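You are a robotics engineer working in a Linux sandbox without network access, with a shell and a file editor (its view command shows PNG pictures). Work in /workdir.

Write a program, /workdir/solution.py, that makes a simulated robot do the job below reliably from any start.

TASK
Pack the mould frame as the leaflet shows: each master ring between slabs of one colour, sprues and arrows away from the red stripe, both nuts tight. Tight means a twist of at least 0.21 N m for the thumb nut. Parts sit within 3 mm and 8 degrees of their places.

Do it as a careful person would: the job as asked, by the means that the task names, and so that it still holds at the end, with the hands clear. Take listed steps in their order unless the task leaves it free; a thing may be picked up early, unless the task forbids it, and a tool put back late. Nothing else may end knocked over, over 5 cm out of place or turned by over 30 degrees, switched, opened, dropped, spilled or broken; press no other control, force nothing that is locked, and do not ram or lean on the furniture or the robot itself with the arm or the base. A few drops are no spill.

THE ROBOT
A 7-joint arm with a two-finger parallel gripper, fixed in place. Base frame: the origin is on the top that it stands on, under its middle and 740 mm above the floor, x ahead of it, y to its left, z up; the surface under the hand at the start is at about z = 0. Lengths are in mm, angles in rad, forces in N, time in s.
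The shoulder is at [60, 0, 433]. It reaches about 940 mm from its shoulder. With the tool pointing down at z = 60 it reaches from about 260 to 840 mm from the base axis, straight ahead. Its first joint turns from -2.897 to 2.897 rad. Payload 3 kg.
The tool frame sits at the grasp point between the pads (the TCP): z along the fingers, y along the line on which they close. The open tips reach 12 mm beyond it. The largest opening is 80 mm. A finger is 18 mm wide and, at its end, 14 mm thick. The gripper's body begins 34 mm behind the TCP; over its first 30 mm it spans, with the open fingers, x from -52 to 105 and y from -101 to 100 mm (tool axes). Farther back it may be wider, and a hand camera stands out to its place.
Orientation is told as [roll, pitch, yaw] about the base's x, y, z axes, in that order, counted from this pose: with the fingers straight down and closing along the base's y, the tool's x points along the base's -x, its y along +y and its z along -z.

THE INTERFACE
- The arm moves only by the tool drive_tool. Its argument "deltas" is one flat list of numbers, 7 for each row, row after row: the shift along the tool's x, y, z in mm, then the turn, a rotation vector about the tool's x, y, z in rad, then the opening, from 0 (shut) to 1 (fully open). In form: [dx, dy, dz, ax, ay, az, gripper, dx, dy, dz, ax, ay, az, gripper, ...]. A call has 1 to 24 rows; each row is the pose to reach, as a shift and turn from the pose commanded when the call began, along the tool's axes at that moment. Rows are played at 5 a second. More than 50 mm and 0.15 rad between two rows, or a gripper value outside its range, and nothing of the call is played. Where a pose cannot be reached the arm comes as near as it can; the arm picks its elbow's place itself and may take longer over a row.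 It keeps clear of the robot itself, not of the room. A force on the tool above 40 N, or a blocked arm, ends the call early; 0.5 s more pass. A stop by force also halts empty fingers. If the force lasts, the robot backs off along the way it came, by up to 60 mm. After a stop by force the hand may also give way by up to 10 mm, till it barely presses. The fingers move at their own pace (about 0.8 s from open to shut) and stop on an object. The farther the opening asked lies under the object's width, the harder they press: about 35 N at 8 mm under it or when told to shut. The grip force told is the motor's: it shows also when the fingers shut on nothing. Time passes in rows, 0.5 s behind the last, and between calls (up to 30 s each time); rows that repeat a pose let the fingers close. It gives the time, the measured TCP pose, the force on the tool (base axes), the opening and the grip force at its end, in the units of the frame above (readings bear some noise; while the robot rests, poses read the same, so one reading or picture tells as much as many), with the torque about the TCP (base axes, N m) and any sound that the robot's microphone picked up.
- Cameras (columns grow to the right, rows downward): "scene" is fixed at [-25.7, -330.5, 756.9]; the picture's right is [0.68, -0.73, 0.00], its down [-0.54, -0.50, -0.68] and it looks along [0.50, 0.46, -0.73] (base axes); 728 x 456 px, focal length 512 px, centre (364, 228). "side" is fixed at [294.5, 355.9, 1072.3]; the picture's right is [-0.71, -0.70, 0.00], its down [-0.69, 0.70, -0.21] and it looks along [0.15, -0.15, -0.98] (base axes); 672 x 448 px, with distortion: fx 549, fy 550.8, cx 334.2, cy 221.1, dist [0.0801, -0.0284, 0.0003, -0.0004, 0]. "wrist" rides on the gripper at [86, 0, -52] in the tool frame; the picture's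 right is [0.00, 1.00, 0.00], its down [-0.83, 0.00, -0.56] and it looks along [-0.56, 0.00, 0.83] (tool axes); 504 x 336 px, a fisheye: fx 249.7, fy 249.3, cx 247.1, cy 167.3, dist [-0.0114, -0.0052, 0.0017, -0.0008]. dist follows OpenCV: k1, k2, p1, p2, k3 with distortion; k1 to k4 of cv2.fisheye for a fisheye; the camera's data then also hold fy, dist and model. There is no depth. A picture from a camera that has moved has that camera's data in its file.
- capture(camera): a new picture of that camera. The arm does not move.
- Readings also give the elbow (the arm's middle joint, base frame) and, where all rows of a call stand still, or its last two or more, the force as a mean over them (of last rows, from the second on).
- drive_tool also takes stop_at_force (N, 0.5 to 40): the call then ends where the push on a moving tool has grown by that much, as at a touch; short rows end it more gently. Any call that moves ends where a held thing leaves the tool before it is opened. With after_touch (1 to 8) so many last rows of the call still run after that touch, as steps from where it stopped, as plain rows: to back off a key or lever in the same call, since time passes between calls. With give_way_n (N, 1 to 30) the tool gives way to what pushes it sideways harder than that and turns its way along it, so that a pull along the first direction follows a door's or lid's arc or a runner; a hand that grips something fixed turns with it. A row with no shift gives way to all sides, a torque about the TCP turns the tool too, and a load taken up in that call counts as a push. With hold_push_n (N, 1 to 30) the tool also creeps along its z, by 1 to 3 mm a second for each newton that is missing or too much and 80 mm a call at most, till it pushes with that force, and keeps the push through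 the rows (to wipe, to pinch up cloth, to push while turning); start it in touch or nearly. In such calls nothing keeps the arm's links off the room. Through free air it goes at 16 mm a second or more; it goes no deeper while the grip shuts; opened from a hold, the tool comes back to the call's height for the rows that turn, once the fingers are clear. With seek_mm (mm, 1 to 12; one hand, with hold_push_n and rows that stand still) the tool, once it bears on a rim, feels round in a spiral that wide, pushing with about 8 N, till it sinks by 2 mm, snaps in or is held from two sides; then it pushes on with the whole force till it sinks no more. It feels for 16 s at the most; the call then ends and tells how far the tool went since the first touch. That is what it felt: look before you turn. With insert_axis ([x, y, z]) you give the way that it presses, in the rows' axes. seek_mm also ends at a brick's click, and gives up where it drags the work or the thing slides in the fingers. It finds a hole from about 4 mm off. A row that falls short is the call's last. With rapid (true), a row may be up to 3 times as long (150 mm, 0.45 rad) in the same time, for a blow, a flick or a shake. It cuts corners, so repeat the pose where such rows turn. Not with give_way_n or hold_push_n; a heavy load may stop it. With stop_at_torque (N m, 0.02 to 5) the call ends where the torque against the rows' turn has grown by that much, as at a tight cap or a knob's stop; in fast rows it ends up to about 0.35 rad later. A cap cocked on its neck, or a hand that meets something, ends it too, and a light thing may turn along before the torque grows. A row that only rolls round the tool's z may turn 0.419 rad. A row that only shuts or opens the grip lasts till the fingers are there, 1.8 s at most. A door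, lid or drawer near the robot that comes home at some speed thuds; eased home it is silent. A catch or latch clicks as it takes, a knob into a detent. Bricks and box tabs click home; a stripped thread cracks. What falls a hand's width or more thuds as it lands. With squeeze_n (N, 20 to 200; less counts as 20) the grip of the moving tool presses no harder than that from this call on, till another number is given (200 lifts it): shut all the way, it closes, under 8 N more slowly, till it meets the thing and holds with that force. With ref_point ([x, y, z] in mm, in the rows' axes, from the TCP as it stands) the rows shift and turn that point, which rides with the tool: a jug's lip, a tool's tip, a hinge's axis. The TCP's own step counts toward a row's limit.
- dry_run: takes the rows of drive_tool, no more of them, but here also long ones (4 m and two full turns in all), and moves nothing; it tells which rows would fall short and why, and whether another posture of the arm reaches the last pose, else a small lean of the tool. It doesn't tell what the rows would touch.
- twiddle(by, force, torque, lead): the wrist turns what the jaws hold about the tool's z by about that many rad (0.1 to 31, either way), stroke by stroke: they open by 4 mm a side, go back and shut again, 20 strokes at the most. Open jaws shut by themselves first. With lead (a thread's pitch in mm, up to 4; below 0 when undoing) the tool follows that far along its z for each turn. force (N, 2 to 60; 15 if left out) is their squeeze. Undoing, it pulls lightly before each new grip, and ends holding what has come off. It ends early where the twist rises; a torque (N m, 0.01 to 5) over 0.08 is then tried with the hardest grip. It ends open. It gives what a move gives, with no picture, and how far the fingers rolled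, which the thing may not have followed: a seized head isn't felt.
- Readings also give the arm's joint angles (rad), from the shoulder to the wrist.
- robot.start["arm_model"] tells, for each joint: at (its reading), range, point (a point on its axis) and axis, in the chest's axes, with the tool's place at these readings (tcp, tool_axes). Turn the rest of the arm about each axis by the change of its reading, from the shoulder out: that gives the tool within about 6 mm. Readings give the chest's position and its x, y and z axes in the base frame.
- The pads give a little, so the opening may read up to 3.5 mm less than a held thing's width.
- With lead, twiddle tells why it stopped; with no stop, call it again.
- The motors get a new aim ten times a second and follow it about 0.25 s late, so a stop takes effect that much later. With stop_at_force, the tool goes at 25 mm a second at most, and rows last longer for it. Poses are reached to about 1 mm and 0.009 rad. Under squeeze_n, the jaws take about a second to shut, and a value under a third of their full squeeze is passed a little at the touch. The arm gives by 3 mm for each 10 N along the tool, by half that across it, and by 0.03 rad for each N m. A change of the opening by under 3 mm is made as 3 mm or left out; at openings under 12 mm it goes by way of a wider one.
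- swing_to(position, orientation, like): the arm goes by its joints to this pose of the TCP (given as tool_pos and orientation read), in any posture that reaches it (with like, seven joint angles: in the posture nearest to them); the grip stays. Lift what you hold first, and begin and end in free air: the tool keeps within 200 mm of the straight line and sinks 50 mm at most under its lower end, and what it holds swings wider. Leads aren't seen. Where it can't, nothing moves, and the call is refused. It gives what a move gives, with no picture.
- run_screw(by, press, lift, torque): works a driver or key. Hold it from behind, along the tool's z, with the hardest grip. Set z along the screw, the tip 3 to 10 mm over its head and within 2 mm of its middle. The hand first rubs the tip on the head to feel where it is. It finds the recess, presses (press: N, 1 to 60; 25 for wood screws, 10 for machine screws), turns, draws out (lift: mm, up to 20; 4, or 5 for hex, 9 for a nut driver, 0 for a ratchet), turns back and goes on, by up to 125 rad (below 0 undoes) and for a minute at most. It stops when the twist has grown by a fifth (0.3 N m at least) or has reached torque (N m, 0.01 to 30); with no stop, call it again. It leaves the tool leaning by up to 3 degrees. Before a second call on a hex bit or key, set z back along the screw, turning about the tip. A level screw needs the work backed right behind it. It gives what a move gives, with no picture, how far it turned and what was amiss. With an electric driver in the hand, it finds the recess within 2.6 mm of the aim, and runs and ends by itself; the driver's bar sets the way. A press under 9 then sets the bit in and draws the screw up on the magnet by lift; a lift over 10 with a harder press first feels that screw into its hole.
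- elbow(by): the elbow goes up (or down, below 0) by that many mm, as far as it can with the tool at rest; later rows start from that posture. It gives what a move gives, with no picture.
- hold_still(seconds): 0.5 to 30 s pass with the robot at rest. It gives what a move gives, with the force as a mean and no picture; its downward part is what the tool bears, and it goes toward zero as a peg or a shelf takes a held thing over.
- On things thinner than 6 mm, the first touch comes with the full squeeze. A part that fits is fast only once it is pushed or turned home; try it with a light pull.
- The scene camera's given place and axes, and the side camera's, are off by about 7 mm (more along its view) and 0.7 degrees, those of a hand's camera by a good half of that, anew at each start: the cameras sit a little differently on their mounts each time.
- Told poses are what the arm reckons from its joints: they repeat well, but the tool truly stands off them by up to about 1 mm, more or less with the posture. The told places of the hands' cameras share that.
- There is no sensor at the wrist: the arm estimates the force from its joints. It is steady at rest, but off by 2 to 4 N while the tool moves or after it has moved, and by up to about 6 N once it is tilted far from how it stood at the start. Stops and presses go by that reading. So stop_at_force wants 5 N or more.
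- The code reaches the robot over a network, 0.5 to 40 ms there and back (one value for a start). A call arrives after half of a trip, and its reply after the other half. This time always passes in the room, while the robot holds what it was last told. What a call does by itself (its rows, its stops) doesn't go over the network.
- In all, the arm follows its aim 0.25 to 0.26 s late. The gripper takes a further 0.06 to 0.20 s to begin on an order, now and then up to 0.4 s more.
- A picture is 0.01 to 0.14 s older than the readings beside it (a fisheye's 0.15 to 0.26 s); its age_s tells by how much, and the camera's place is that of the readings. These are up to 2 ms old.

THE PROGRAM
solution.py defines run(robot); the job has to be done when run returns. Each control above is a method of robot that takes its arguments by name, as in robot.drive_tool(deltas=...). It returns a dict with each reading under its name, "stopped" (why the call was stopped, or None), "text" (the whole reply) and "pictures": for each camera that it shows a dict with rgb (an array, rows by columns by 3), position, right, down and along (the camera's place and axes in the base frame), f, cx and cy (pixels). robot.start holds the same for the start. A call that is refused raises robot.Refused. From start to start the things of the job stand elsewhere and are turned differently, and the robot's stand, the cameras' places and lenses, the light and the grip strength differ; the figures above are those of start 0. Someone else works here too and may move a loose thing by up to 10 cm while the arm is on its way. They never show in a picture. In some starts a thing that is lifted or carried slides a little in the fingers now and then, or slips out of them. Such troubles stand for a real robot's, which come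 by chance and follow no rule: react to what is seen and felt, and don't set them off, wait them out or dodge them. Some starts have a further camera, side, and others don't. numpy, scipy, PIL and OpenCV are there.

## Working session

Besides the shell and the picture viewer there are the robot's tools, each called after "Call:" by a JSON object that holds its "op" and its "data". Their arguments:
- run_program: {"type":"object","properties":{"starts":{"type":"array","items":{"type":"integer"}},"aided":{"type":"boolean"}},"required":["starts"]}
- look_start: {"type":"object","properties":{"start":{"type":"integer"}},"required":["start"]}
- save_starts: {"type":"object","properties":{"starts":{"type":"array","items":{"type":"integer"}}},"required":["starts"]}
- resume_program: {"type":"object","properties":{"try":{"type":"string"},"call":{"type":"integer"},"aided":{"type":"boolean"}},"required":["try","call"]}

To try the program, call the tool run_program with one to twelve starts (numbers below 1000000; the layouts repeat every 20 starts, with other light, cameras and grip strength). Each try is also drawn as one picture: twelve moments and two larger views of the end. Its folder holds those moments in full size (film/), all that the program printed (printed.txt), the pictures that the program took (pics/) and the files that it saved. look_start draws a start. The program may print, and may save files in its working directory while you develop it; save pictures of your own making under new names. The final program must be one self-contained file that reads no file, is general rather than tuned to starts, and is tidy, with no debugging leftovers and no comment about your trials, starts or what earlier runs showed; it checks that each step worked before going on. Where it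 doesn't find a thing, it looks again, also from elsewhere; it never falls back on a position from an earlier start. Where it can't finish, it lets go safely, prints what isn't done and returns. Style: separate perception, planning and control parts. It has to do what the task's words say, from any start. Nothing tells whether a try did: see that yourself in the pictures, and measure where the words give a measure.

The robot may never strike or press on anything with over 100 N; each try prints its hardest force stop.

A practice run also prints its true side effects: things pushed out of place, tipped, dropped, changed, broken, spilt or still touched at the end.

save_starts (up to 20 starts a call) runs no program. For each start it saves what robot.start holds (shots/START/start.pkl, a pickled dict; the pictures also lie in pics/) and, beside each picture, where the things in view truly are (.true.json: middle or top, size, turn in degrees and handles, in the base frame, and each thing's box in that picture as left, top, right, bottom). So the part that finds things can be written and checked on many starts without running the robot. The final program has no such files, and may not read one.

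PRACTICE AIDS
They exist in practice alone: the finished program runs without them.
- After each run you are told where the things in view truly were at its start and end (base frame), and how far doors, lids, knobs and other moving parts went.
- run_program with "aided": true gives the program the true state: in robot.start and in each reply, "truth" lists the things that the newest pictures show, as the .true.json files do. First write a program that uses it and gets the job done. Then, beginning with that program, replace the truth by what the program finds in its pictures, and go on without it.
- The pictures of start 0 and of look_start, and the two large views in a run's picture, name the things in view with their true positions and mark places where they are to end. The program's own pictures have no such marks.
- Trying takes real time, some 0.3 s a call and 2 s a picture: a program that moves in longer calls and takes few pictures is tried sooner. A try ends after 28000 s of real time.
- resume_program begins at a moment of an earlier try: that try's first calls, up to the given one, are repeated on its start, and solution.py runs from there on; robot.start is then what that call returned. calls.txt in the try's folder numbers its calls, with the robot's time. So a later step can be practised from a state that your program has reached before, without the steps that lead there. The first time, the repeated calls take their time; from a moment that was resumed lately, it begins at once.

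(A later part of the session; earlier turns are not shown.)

View /workdir/tmp/g1.png

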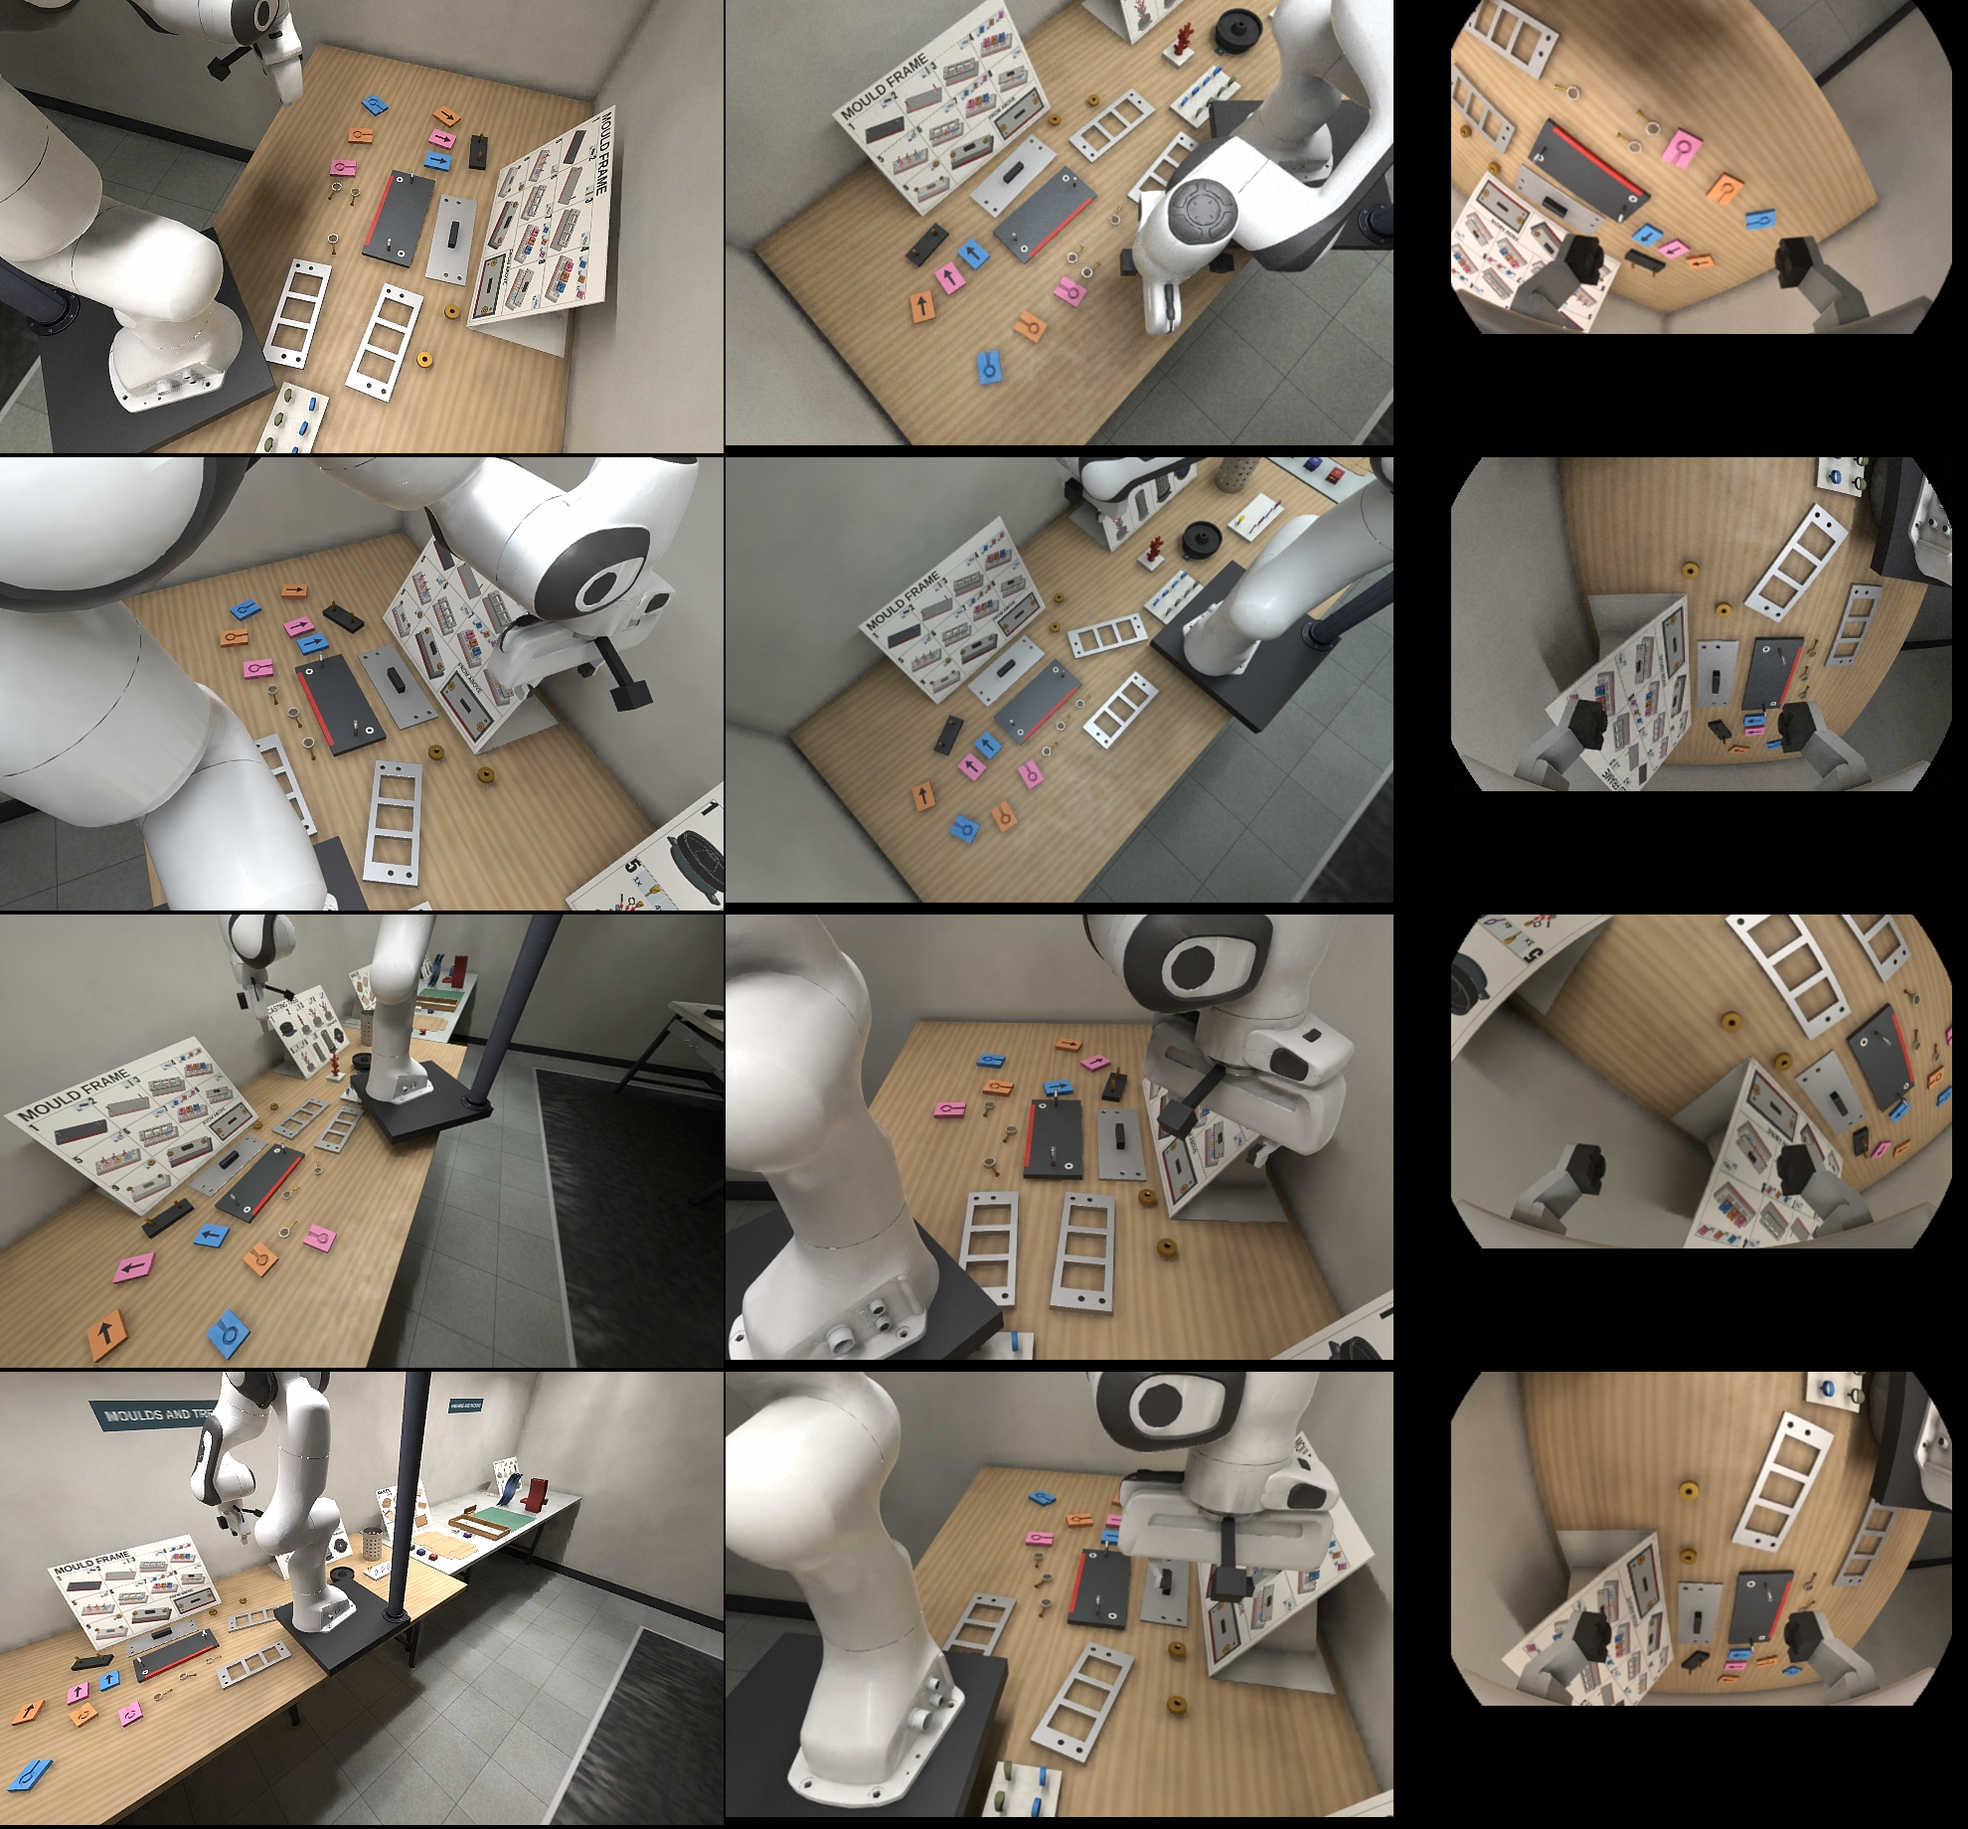

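View /workdir/tmp/g2.png

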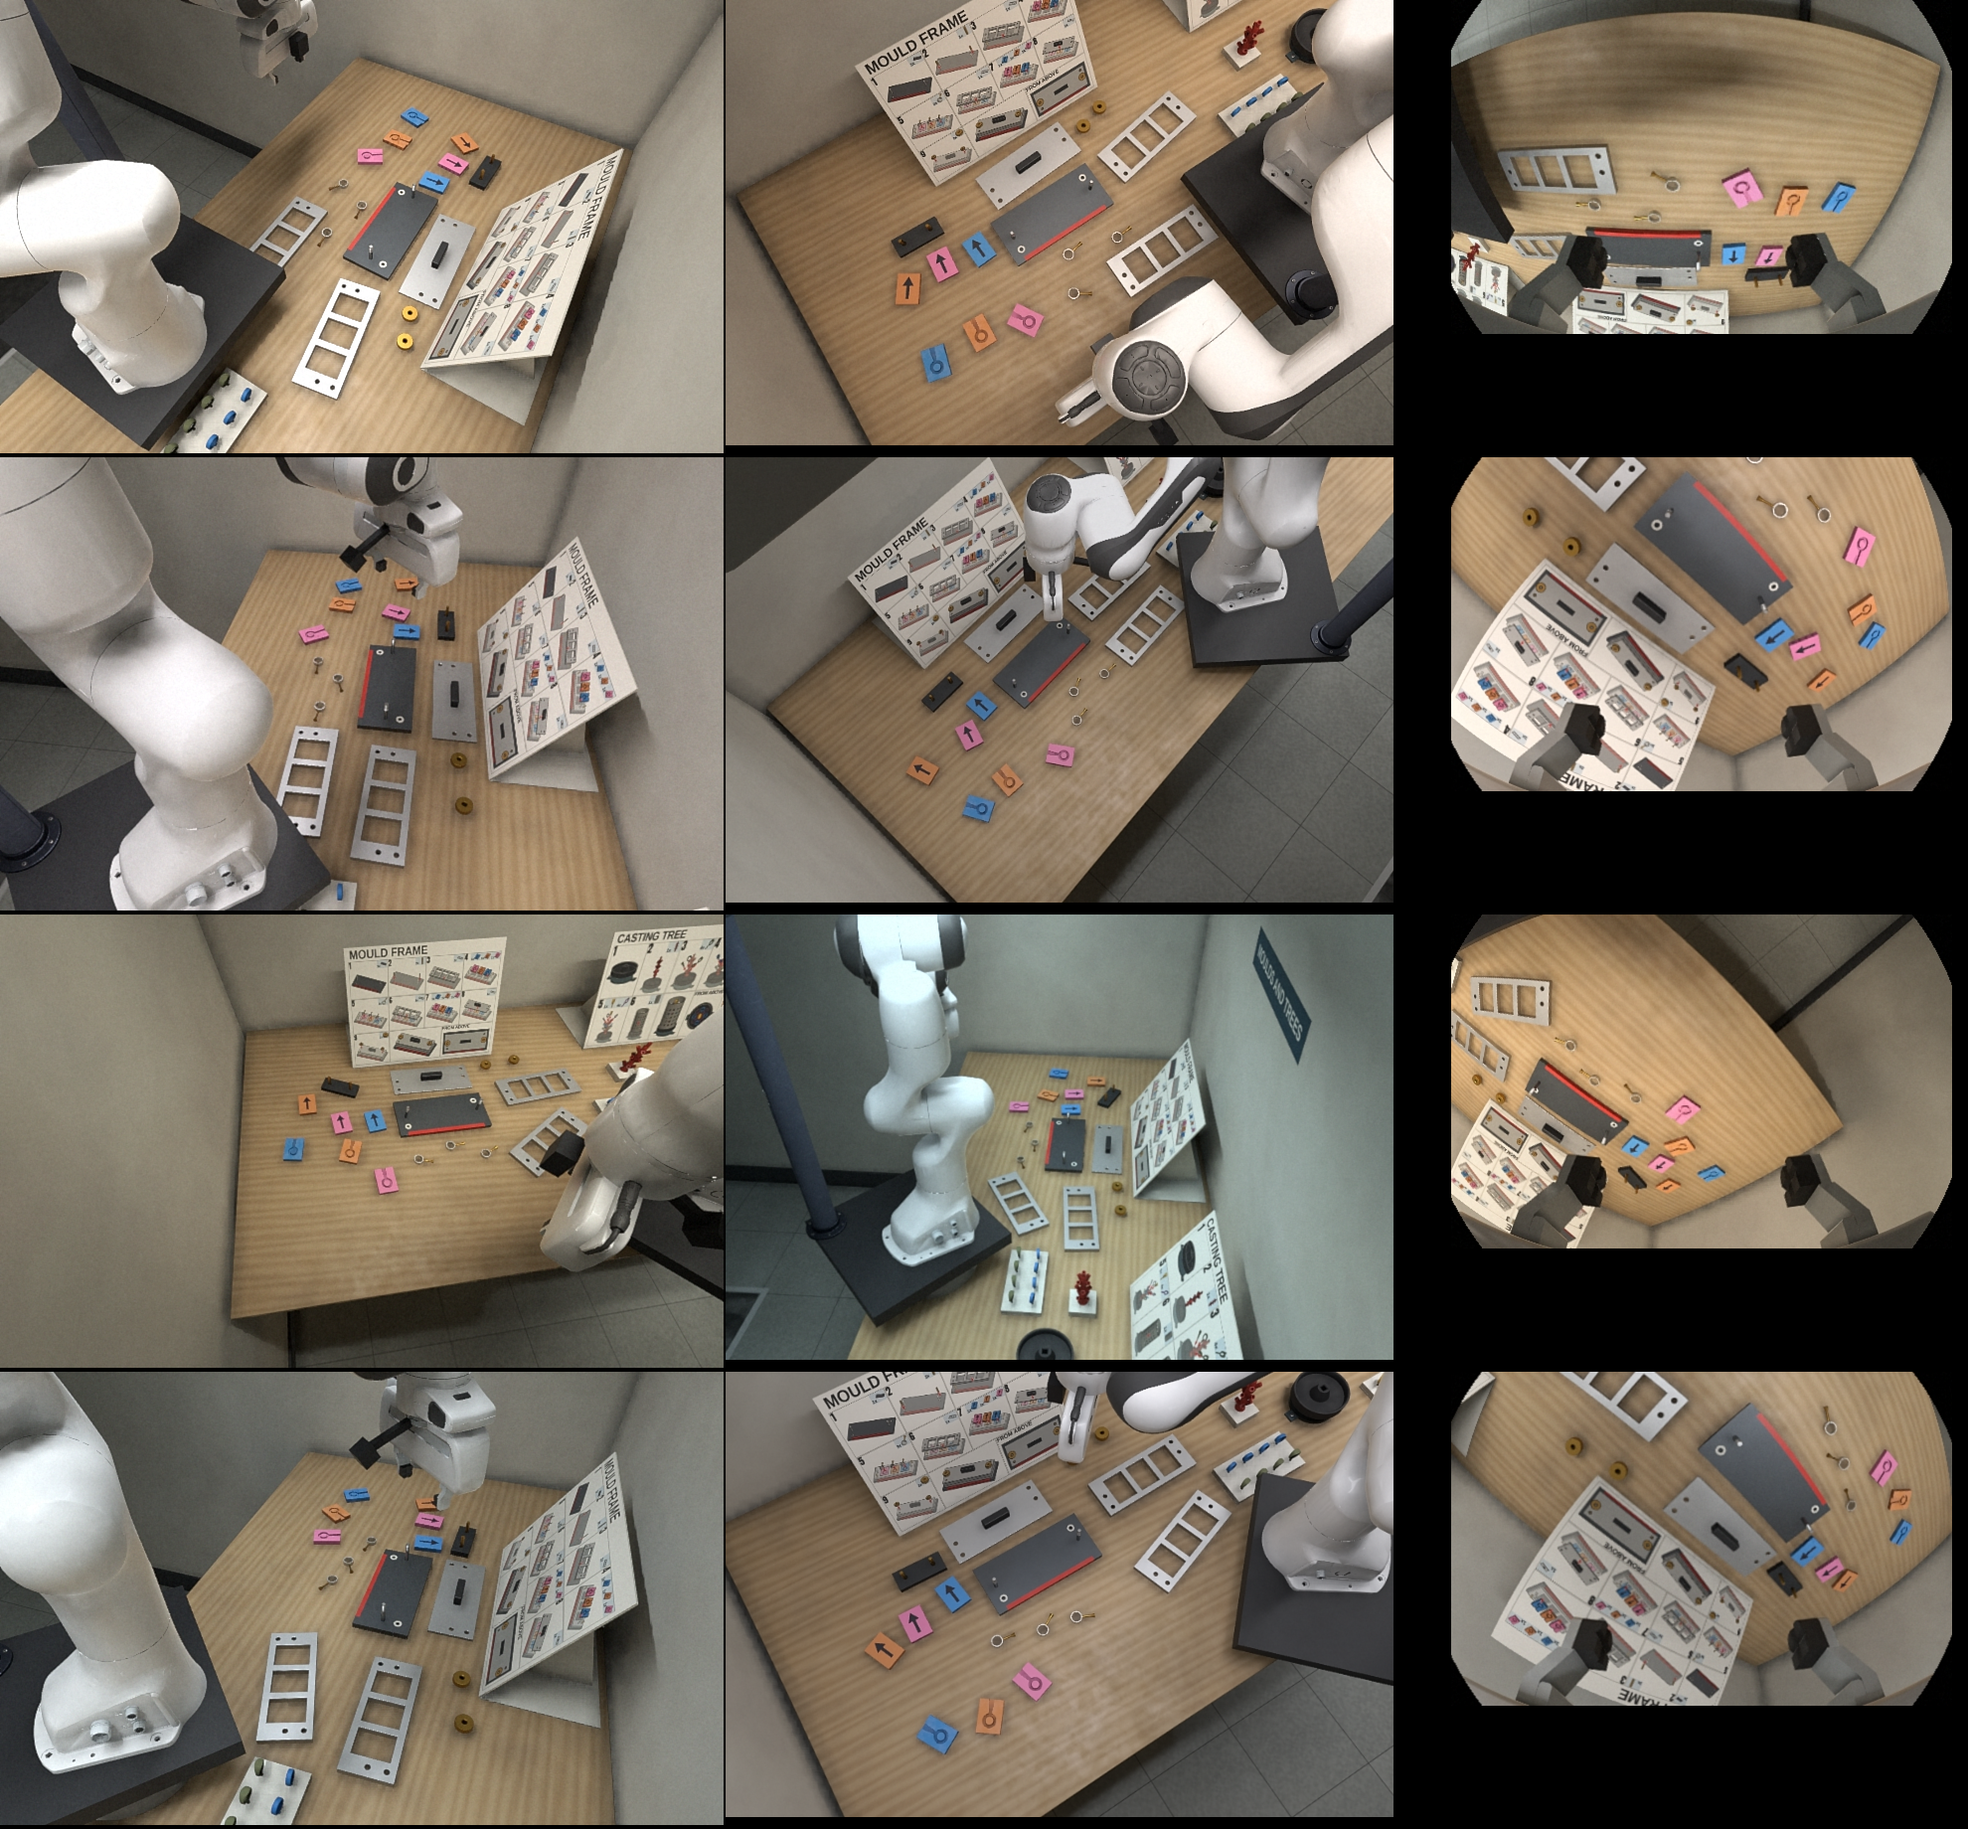

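View /workdir/tmp/g3.png

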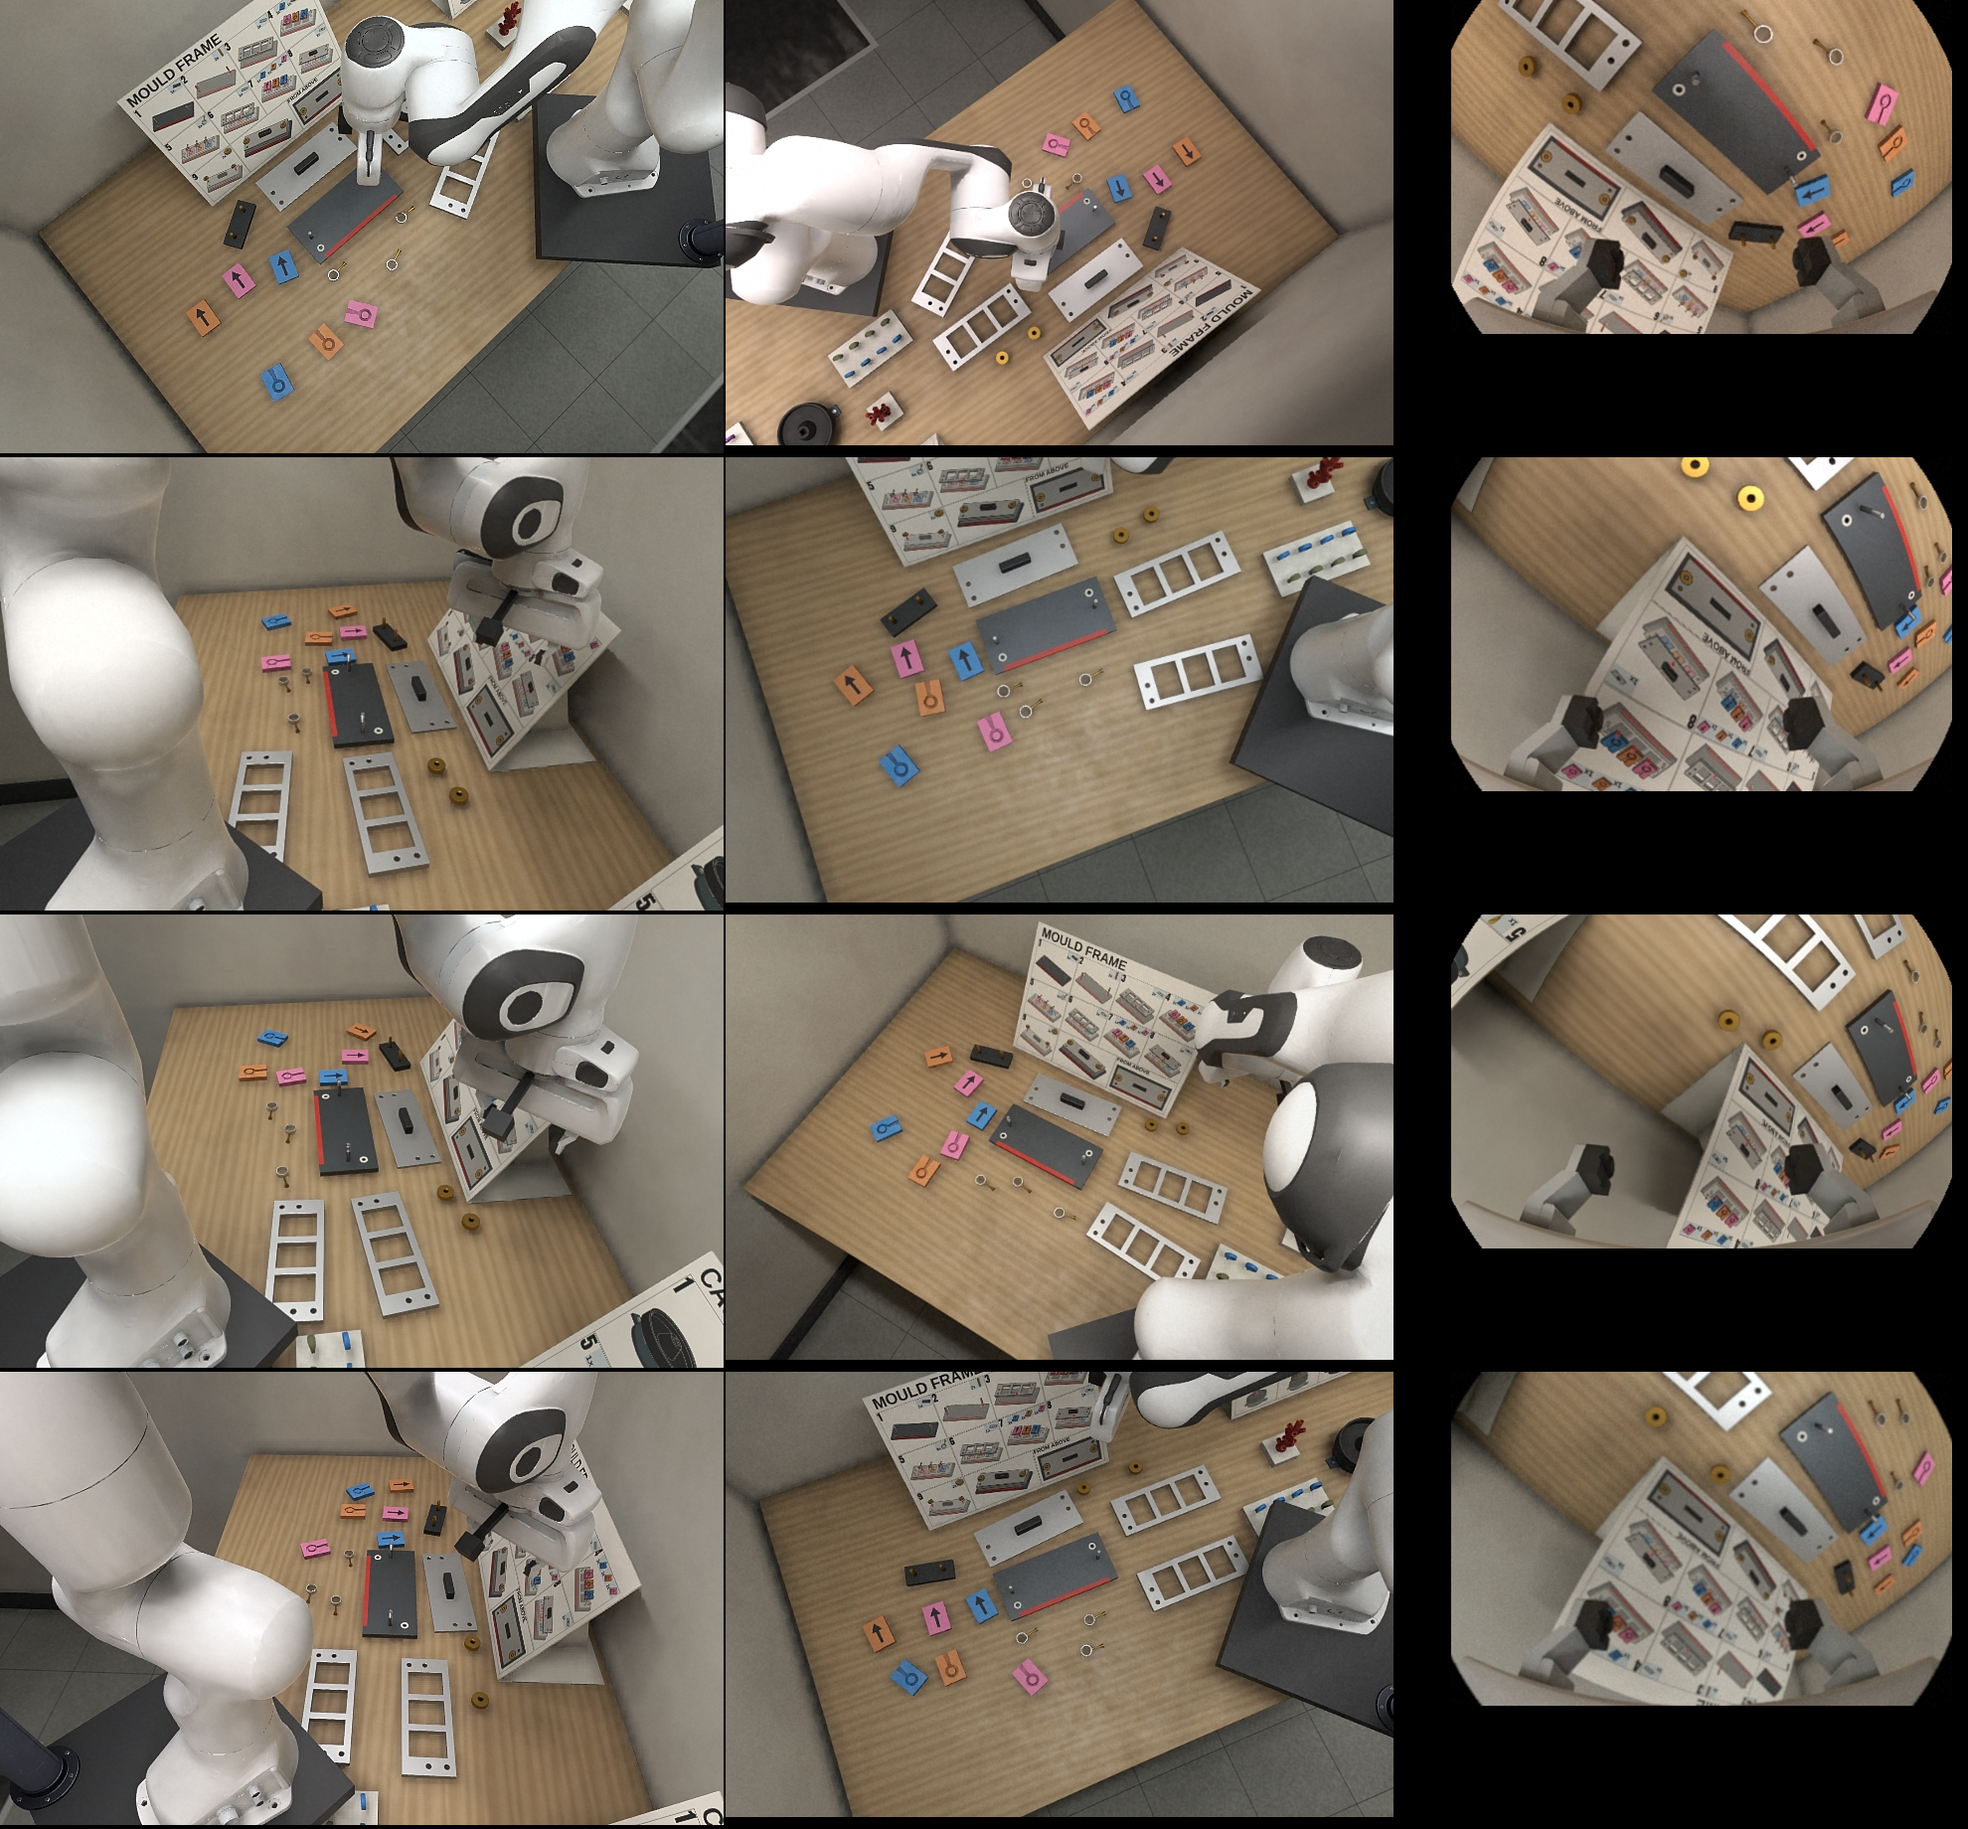

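View /workdir/tmp/g4.png

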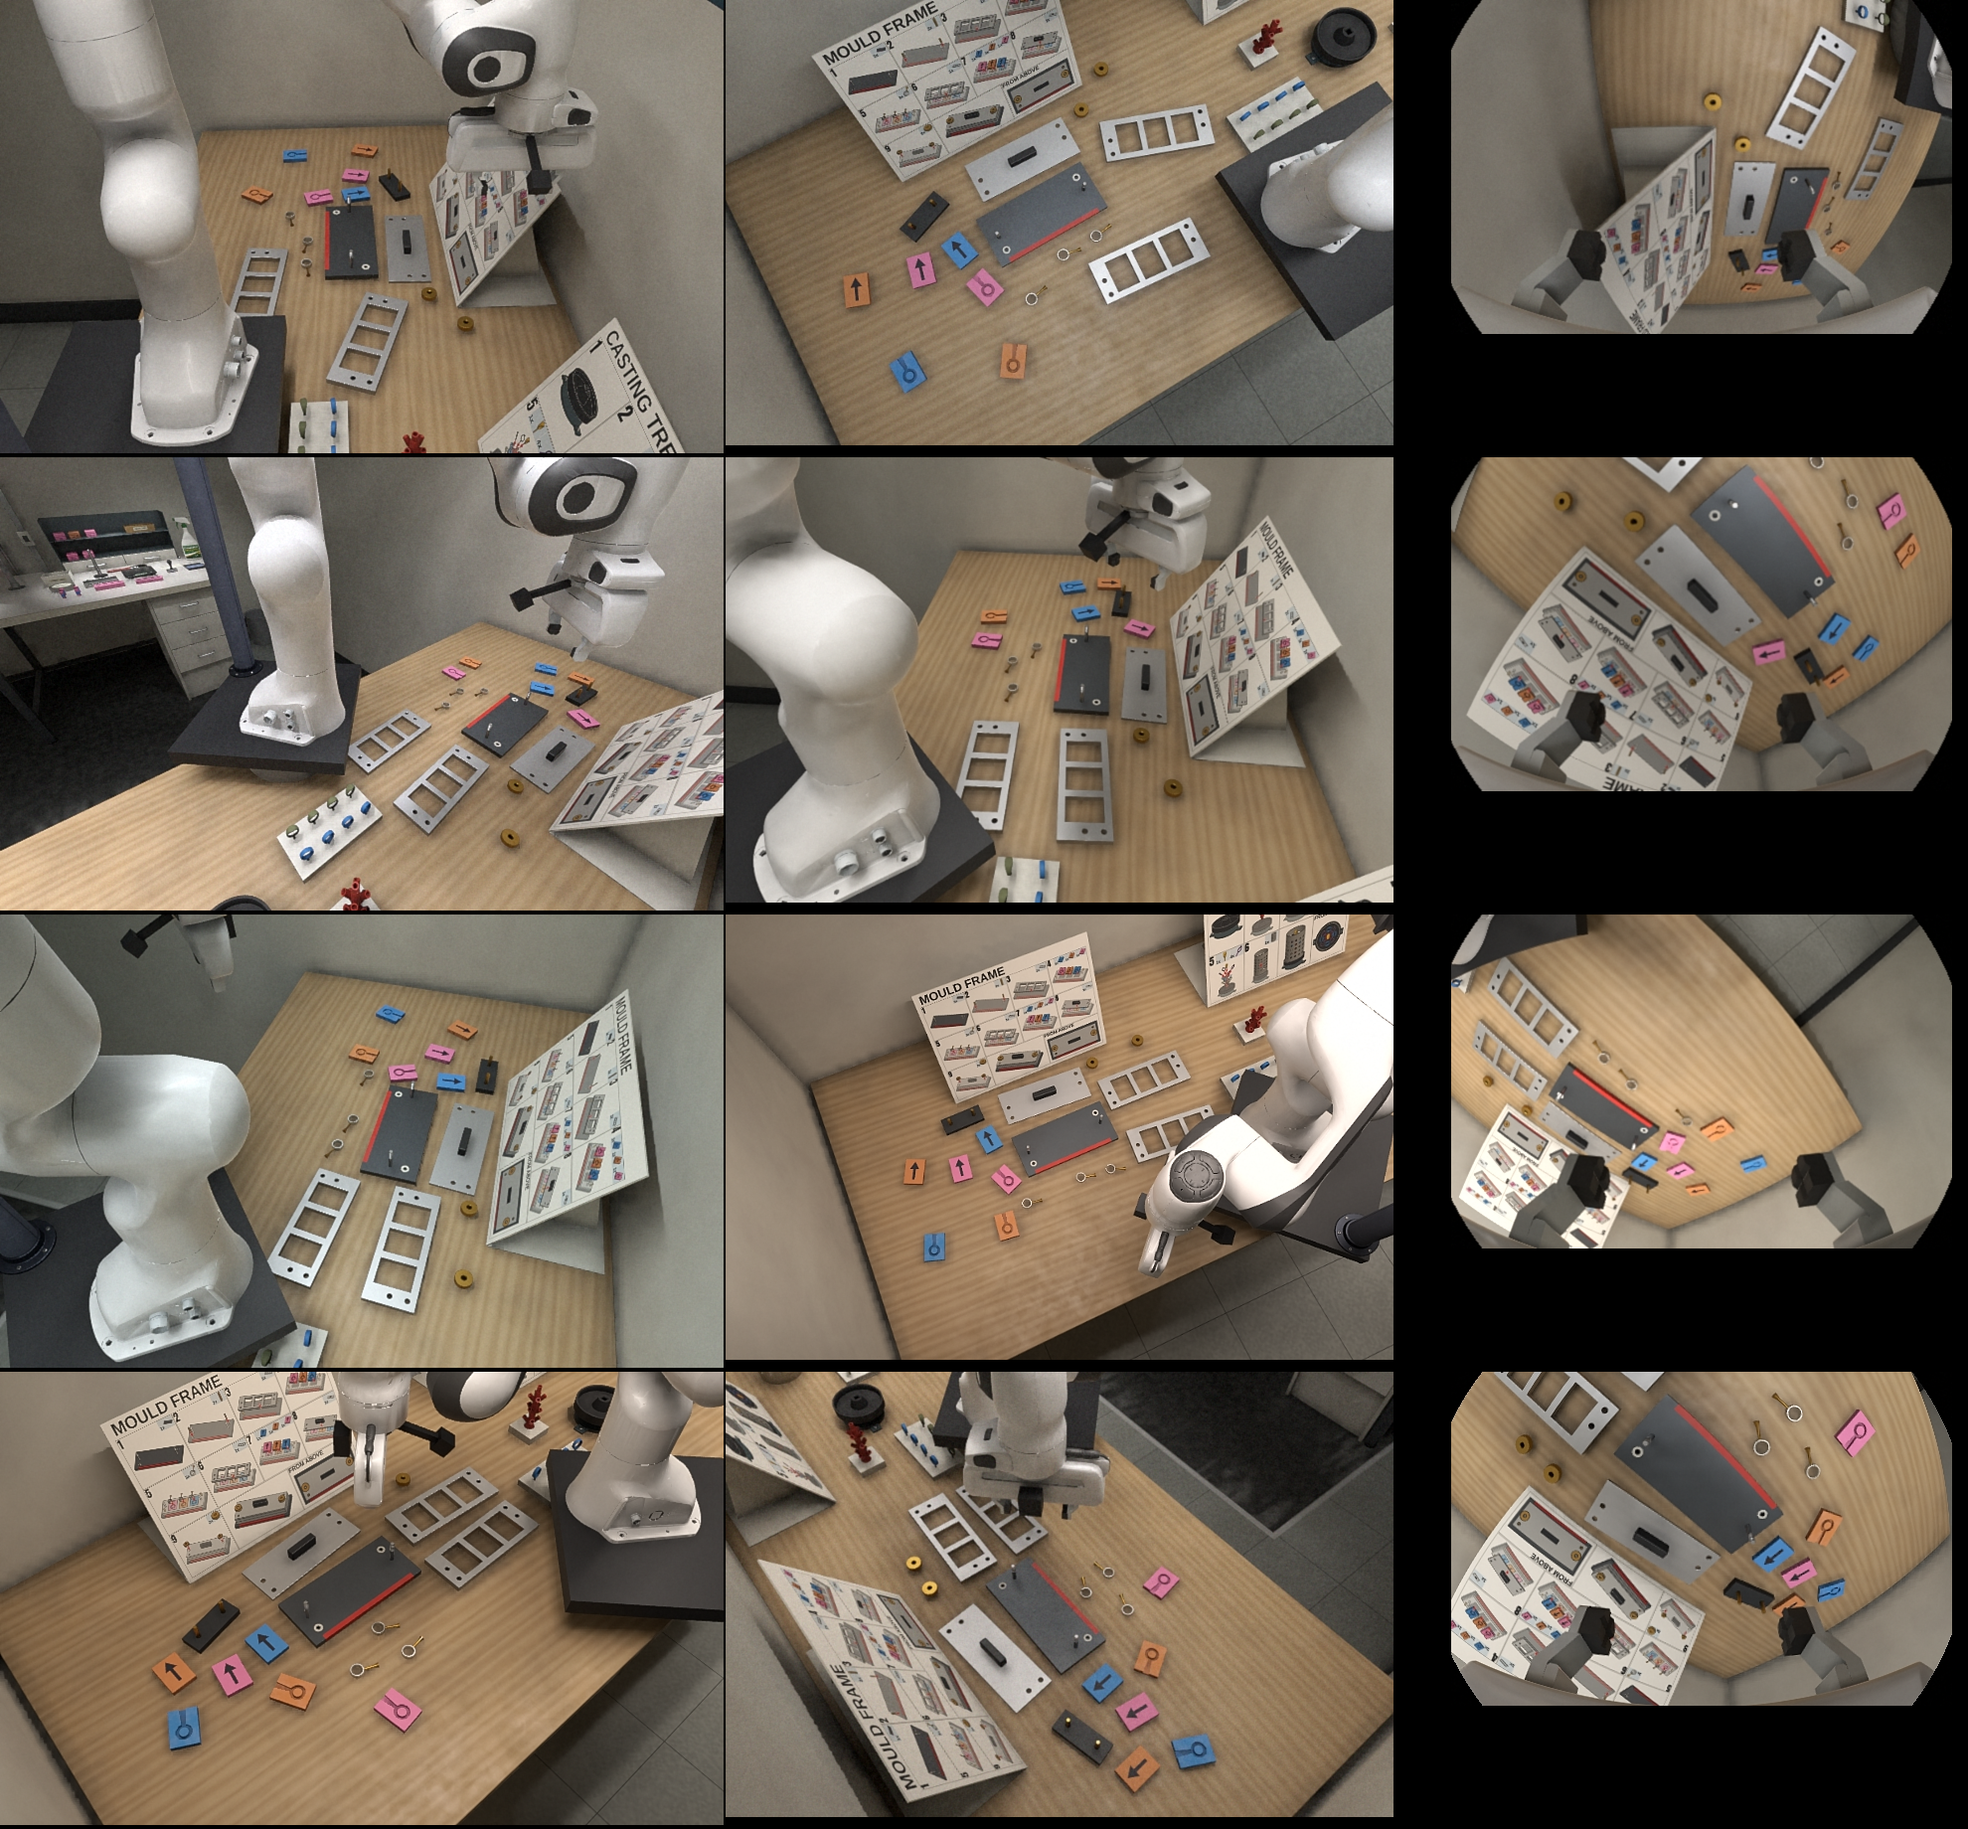

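```bash
cd /workdir; cat > tmp/truth.py <<'E'
import json,glob,numpy as np
def truth(s):
    out=[]
    for f in sorted(glob.glob(f'/workdir/shots/{s}/pics/*.true.json')):
        for t in json.load(open(f))['things']:
            if not any(o['name']==t['name'] and o['centre']==t['centre'] for o in out): out.append(t)
    return out
if __name__=='__main__':
  for s in range(20):
    T=truth(s)
    pp=[t for t in T if t['name']=='press plate'][0]
    r=[np.hypot(t['centre'][0]-60,t['centre'][1]) for t in T]
    a=[np.degrees(np.arctan2(t['centre'][1],t['centre'][0]-60)) for t in T]
    print(s,len(T),'z',pp['foot_top_z'],'pp',pp['centre'],pp['yaw'],'r %.0f %s %.0f %s'%(min(r),T[np.argmin(r)]['name'],max(r),T[np.argmax(r)]['name']),'ang %.0f %.0f'%(min(a),max(a)), set(k for t in T for k in t)-{'name','centre','size','yaw','tilt','foot_top_z','box'})
  print({(t['name'],tuple(t['size'])) for s in range(20) for t in truth(s)})
E
python3 tmp/truth.py
python3 -c "
import cv2
a=cv2.imread('shots/19/pics/000_scene.png')[0:215,95:370]
cv2.imwrite('tmp/a.png',cv2.resize(a,None,fx=4,fy=4,interpolation=cv2.INTER_CUBIC))"
```

```text
0 16 z [0.0, 28.0] pp [592.0, 69.0, 14.0] -133.0 r 176 window frame 799 orange rubber cover ang -23 47 set()
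1 16 z [0.0, 28.0] pp [577.0, 57.0, 14.0] -139.0 r 211 window frame 825 orange rubber cover ang -24 43 set()
2 16 z [0.0, 28.0] pp [601.0, 22.0, 14.0] -135.0 r 193 window frame 792 orange rubber cover ang -27 39 set()
3 16 z [0.0, 28.0] pp [460.0, -370.0, 14.0] 175.0 r 232 window frame 805 orange rubber cover ang -72 -3 set()
4 16 z [0.0, 28.0] pp [612.0, 17.0, 14.0] -131.0 r 176 window frame 810 orange rubber cover ang -28 38 set()
5 16 z [0.0, 28.0] pp [460.0, -374.0, 14.0] 180.0 r 265 window frame 823 orange rubber cover ang -73 -8 set()
6 16 z [0.0, 28.0] pp [583.0, 55.0, 14.0] -136.0 r 179 window frame 832 orange rubber cover ang -25 48 set()
7 16 z [0.0, 28.0] pp [480.0, -374.0, 14.0] 176.0 r 212 plain band pattern 812 orange rubber cover ang -117 -4 set()
8 16 z [0.0, 28.0] pp [364.0, 442.0, 14.0] -87.0 r 288 window frame 816 orange rubber cover ang 36 91 set()
9 16 z [0.0, 28.0] pp [583.0, 44.0, 14.0] -135.0 r 187 window frame 830 orange rubber cover ang -22 44 set()
10 16 z [0.0, 28.0] pp [620.0, 25.0, 14.0] -137.0 r 214 window frame 835 orange rubber cover ang -25 37 set()
11 16 z [0.0, 28.0] pp [640.0, 45.0, 14.0] -134.0 r 196 window frame 797 orange rubber cover ang -27 41 set()
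12 16 z [0.0, 28.0] pp [625.0, 21.0, 14.0] -136.0 r 217 window frame 834 orange rubber cover ang -26 39 set()
13 16 z [0.0, 28.0] pp [634.0, 35.0, 14.0] -133.0 r 201 window frame 829 orange rubber cover ang -23 37 set()
14 16 z [0.0, 28.0] pp [622.0, 28.0, 14.0] -131.0 r 198 window frame 836 orange rubber cover ang -25 39 set()
15 16 z [0.0, 28.0] pp [593.0, 74.0, 14.0] -131.0 r 178 window frame 826 orange rubber cover ang -21 42 set()
16 16 z [0.0, 28.0] pp [437.0, -364.0, 14.0] 178.0 r 272 window frame 833 orange rubber cover ang -73 -3 set()
17 16 z [0.0, 28.0] pp [611.0, 14.0, 14.0] -139.0 r 176 window frame 833 orange rubber cover ang -27 43 set()
18 16 z [0.0, 28.0] pp [587.0, 61.0, 14.0] -138.0 r 197 window frame 826 orange rubber cover ang -25 39 set()
19 16 z [0.0, 28.0] pp [595.0, 71.0, 14.0] -130.0 r 204 window frame 797 blue rubber bed ang -19 48 set()
{('pink rubber cover', (45.0, 61.0, 12.0)), ('orange rubber cover', (45.0, 61.0, 12.0)), ('pink rubber bed', (45.0, 61.0, 12.0)), ('plain band pattern', (23.0, 7.0, 42.0)), ('master ring', (23.0, 48.0, 9.0)), ('window frame', (222.0, 86.0, 12.0)), ('press plate', (222.0, 86.0, 28.0)), ('blue rubber cover', (45.0, 61.0, 12.0)), ('orange rubber bed', (45.0, 61.0, 12.0)), ('guide pin', (8.0, 8.0, 38.0)), ('thumb nut', (30.0, 30.0, 16.0)), ('wax stem', (38.0, 40.0, 116.0)), ('blue rubber bed', (45.0, 61.0, 12.0))}
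```

View /workdir/tmp/a.png

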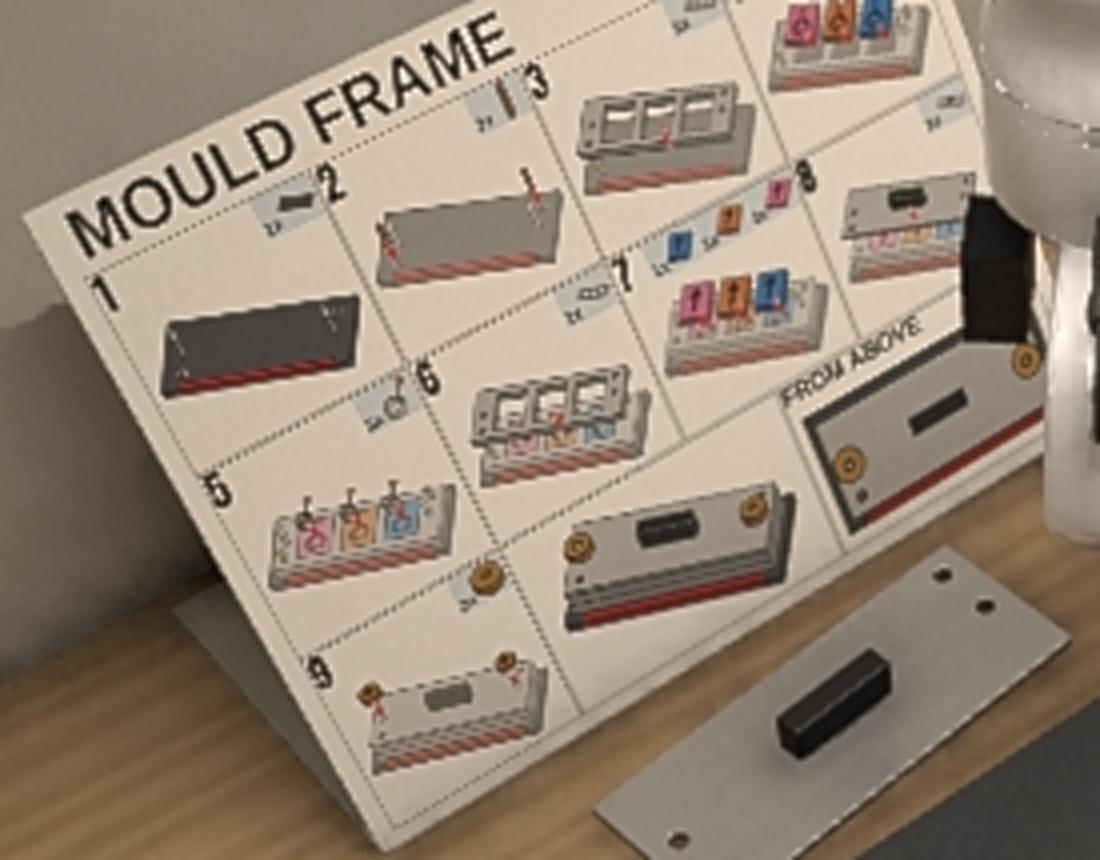

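```bash
cd /workdir; mkdir -p dev; cat > dev/base.py <<'E'
import numpy as np, time, pickle
from scipy.spatial.transform import Rotation as Rot
DOWN=np.diag([-1.,1.,-1.])
def Rz(a): return Rot.from_rotvec([0,0,a]).as_matrix()
def down(yaw): return Rz(yaw)@DOWN
class Arm:
    def __init__(s,robot):
        s.r=robot; s.upd(robot.start); s.shots=[]
    def upd(s,d):
        s.last=d
        s.p=np.array(d['tool_pos'],float); s.R=Rot.from_euler('xyz',d['orientation']).as_matrix()@DOWN
        return d
    g=1.0
    def rows(s,p,R,step=40,rstep=0.13):
        dp=s.R.T@(np.array(p,float)-s.p); dr=Rot.from_matrix(s.R.T@R).as_rotvec()
        n=max(1,int(np.ceil(max(np.linalg.norm(dp)/step,np.linalg.norm(dr)/rstep))))
        return [list(np.r_[dp*k/n,dr*k/n,s.g]) for k in range(1,n+1)]
    def move(s,p,R=None,g=None,step=40,hold=0,**kw):
        if R is None: R=s.R
        if g is not None: s.g=g
        while True:
            rows=s.rows(p,R,step); rows+= [rows[-1]]*hold
            t=time.time()
            d=s.upd(s.r.drive_tool(deltas=[float(x) for r in rows[:24] for x in r],**kw))
            print('move',np.round(p,1),'err',np.round(s.p-p,2),np.round(Rot.from_matrix(s.R@R.T).as_rotvec(),4),'F',d['wrist_force'],d['ft_torque'],'g',d['grip_width'],d['grip_force'],'t',d['time'],'real %.1f'%(time.time()-t),d['stopped'],list(d['pictures']))
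            if len(rows)<=24 or d['stopped']: return d
    def shot(s,name,cam='wrist'):
        t=time.time()
        d=s.r.capture(camera=cam)
        s.shots.append((name,d)); print('shot',name,'real %.1f'%(time.time()-t))
        return d
    def save(s): pickle.dump(s.shots,open('shots.pkl','wb'))
E
cat dev/base.py > solution.py; cat >> solution.py <<'E'
def run(robot):
    a=Arm(robot)
    print(robot.start.get('truth'))
    R=down(np.radians(-45))
    d=a.move([420,0,300],R); print(d['text']); print(d.keys())
    c=np.array([512,150.])
    d=a.move([*c,150],R,hold=1)
    d=a.shot('base'); print(d['text'],d.keys(),{k:v for k,v in d['pictures']['wrist'].items() if k!='rgb'})
    ex=np.array([-.707,-.707])
    for n,p,z,y in [('base',c,80,-45),('baseL',c-97*ex,80,-45),('baseL',c-97*ex,80,45),('baseL',c-97*ex,80,135),('base',c,80,135),('baseR',c+97*ex,80,135),('baseR',c+97*ex,80,45),('baseR',c+97*ex,80,-45),
        ('frame',[333,-85],100,-39),('frame',[333,-85],50,-39),('nut',[409,-151],60,-45),('nut',[409,-151],35,-45),('plate',[560,90],120,-43),('plate',[592,69],70,-43),('pins',[722,257],100,-45),('pins',[722,257],60,-45),('cover',[682,325],60,-45),('bed',[631,390],35,-48),('ring',[414,234],60,-45),('ring',[414,234],25,-45),('ring',[414,234],80,45),('ring',[414,234],30,45)]:
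        a.move([*p,z],down(np.radians(y)),hold=1); a.shot(n)
    a.move([414,234,200]);
    a.move([500,100,230],down(np.radians(-45))@Rot.from_rotvec([0,-0.3,0]).as_matrix(),hold=1); a.shot('leaflet')
    a.move([450,100,260],down(np.radians(90)));a.move([350,0,260],down(np.radians(180)),hold=1);a.shot('stand')
    a.move([350,0,260],g=0,hold=3);a.shot('shut')
    a.move([350,0,260],g=0.5,hold=3);a.shot('half')
    a.save()
E
```

```text
(no output)
```

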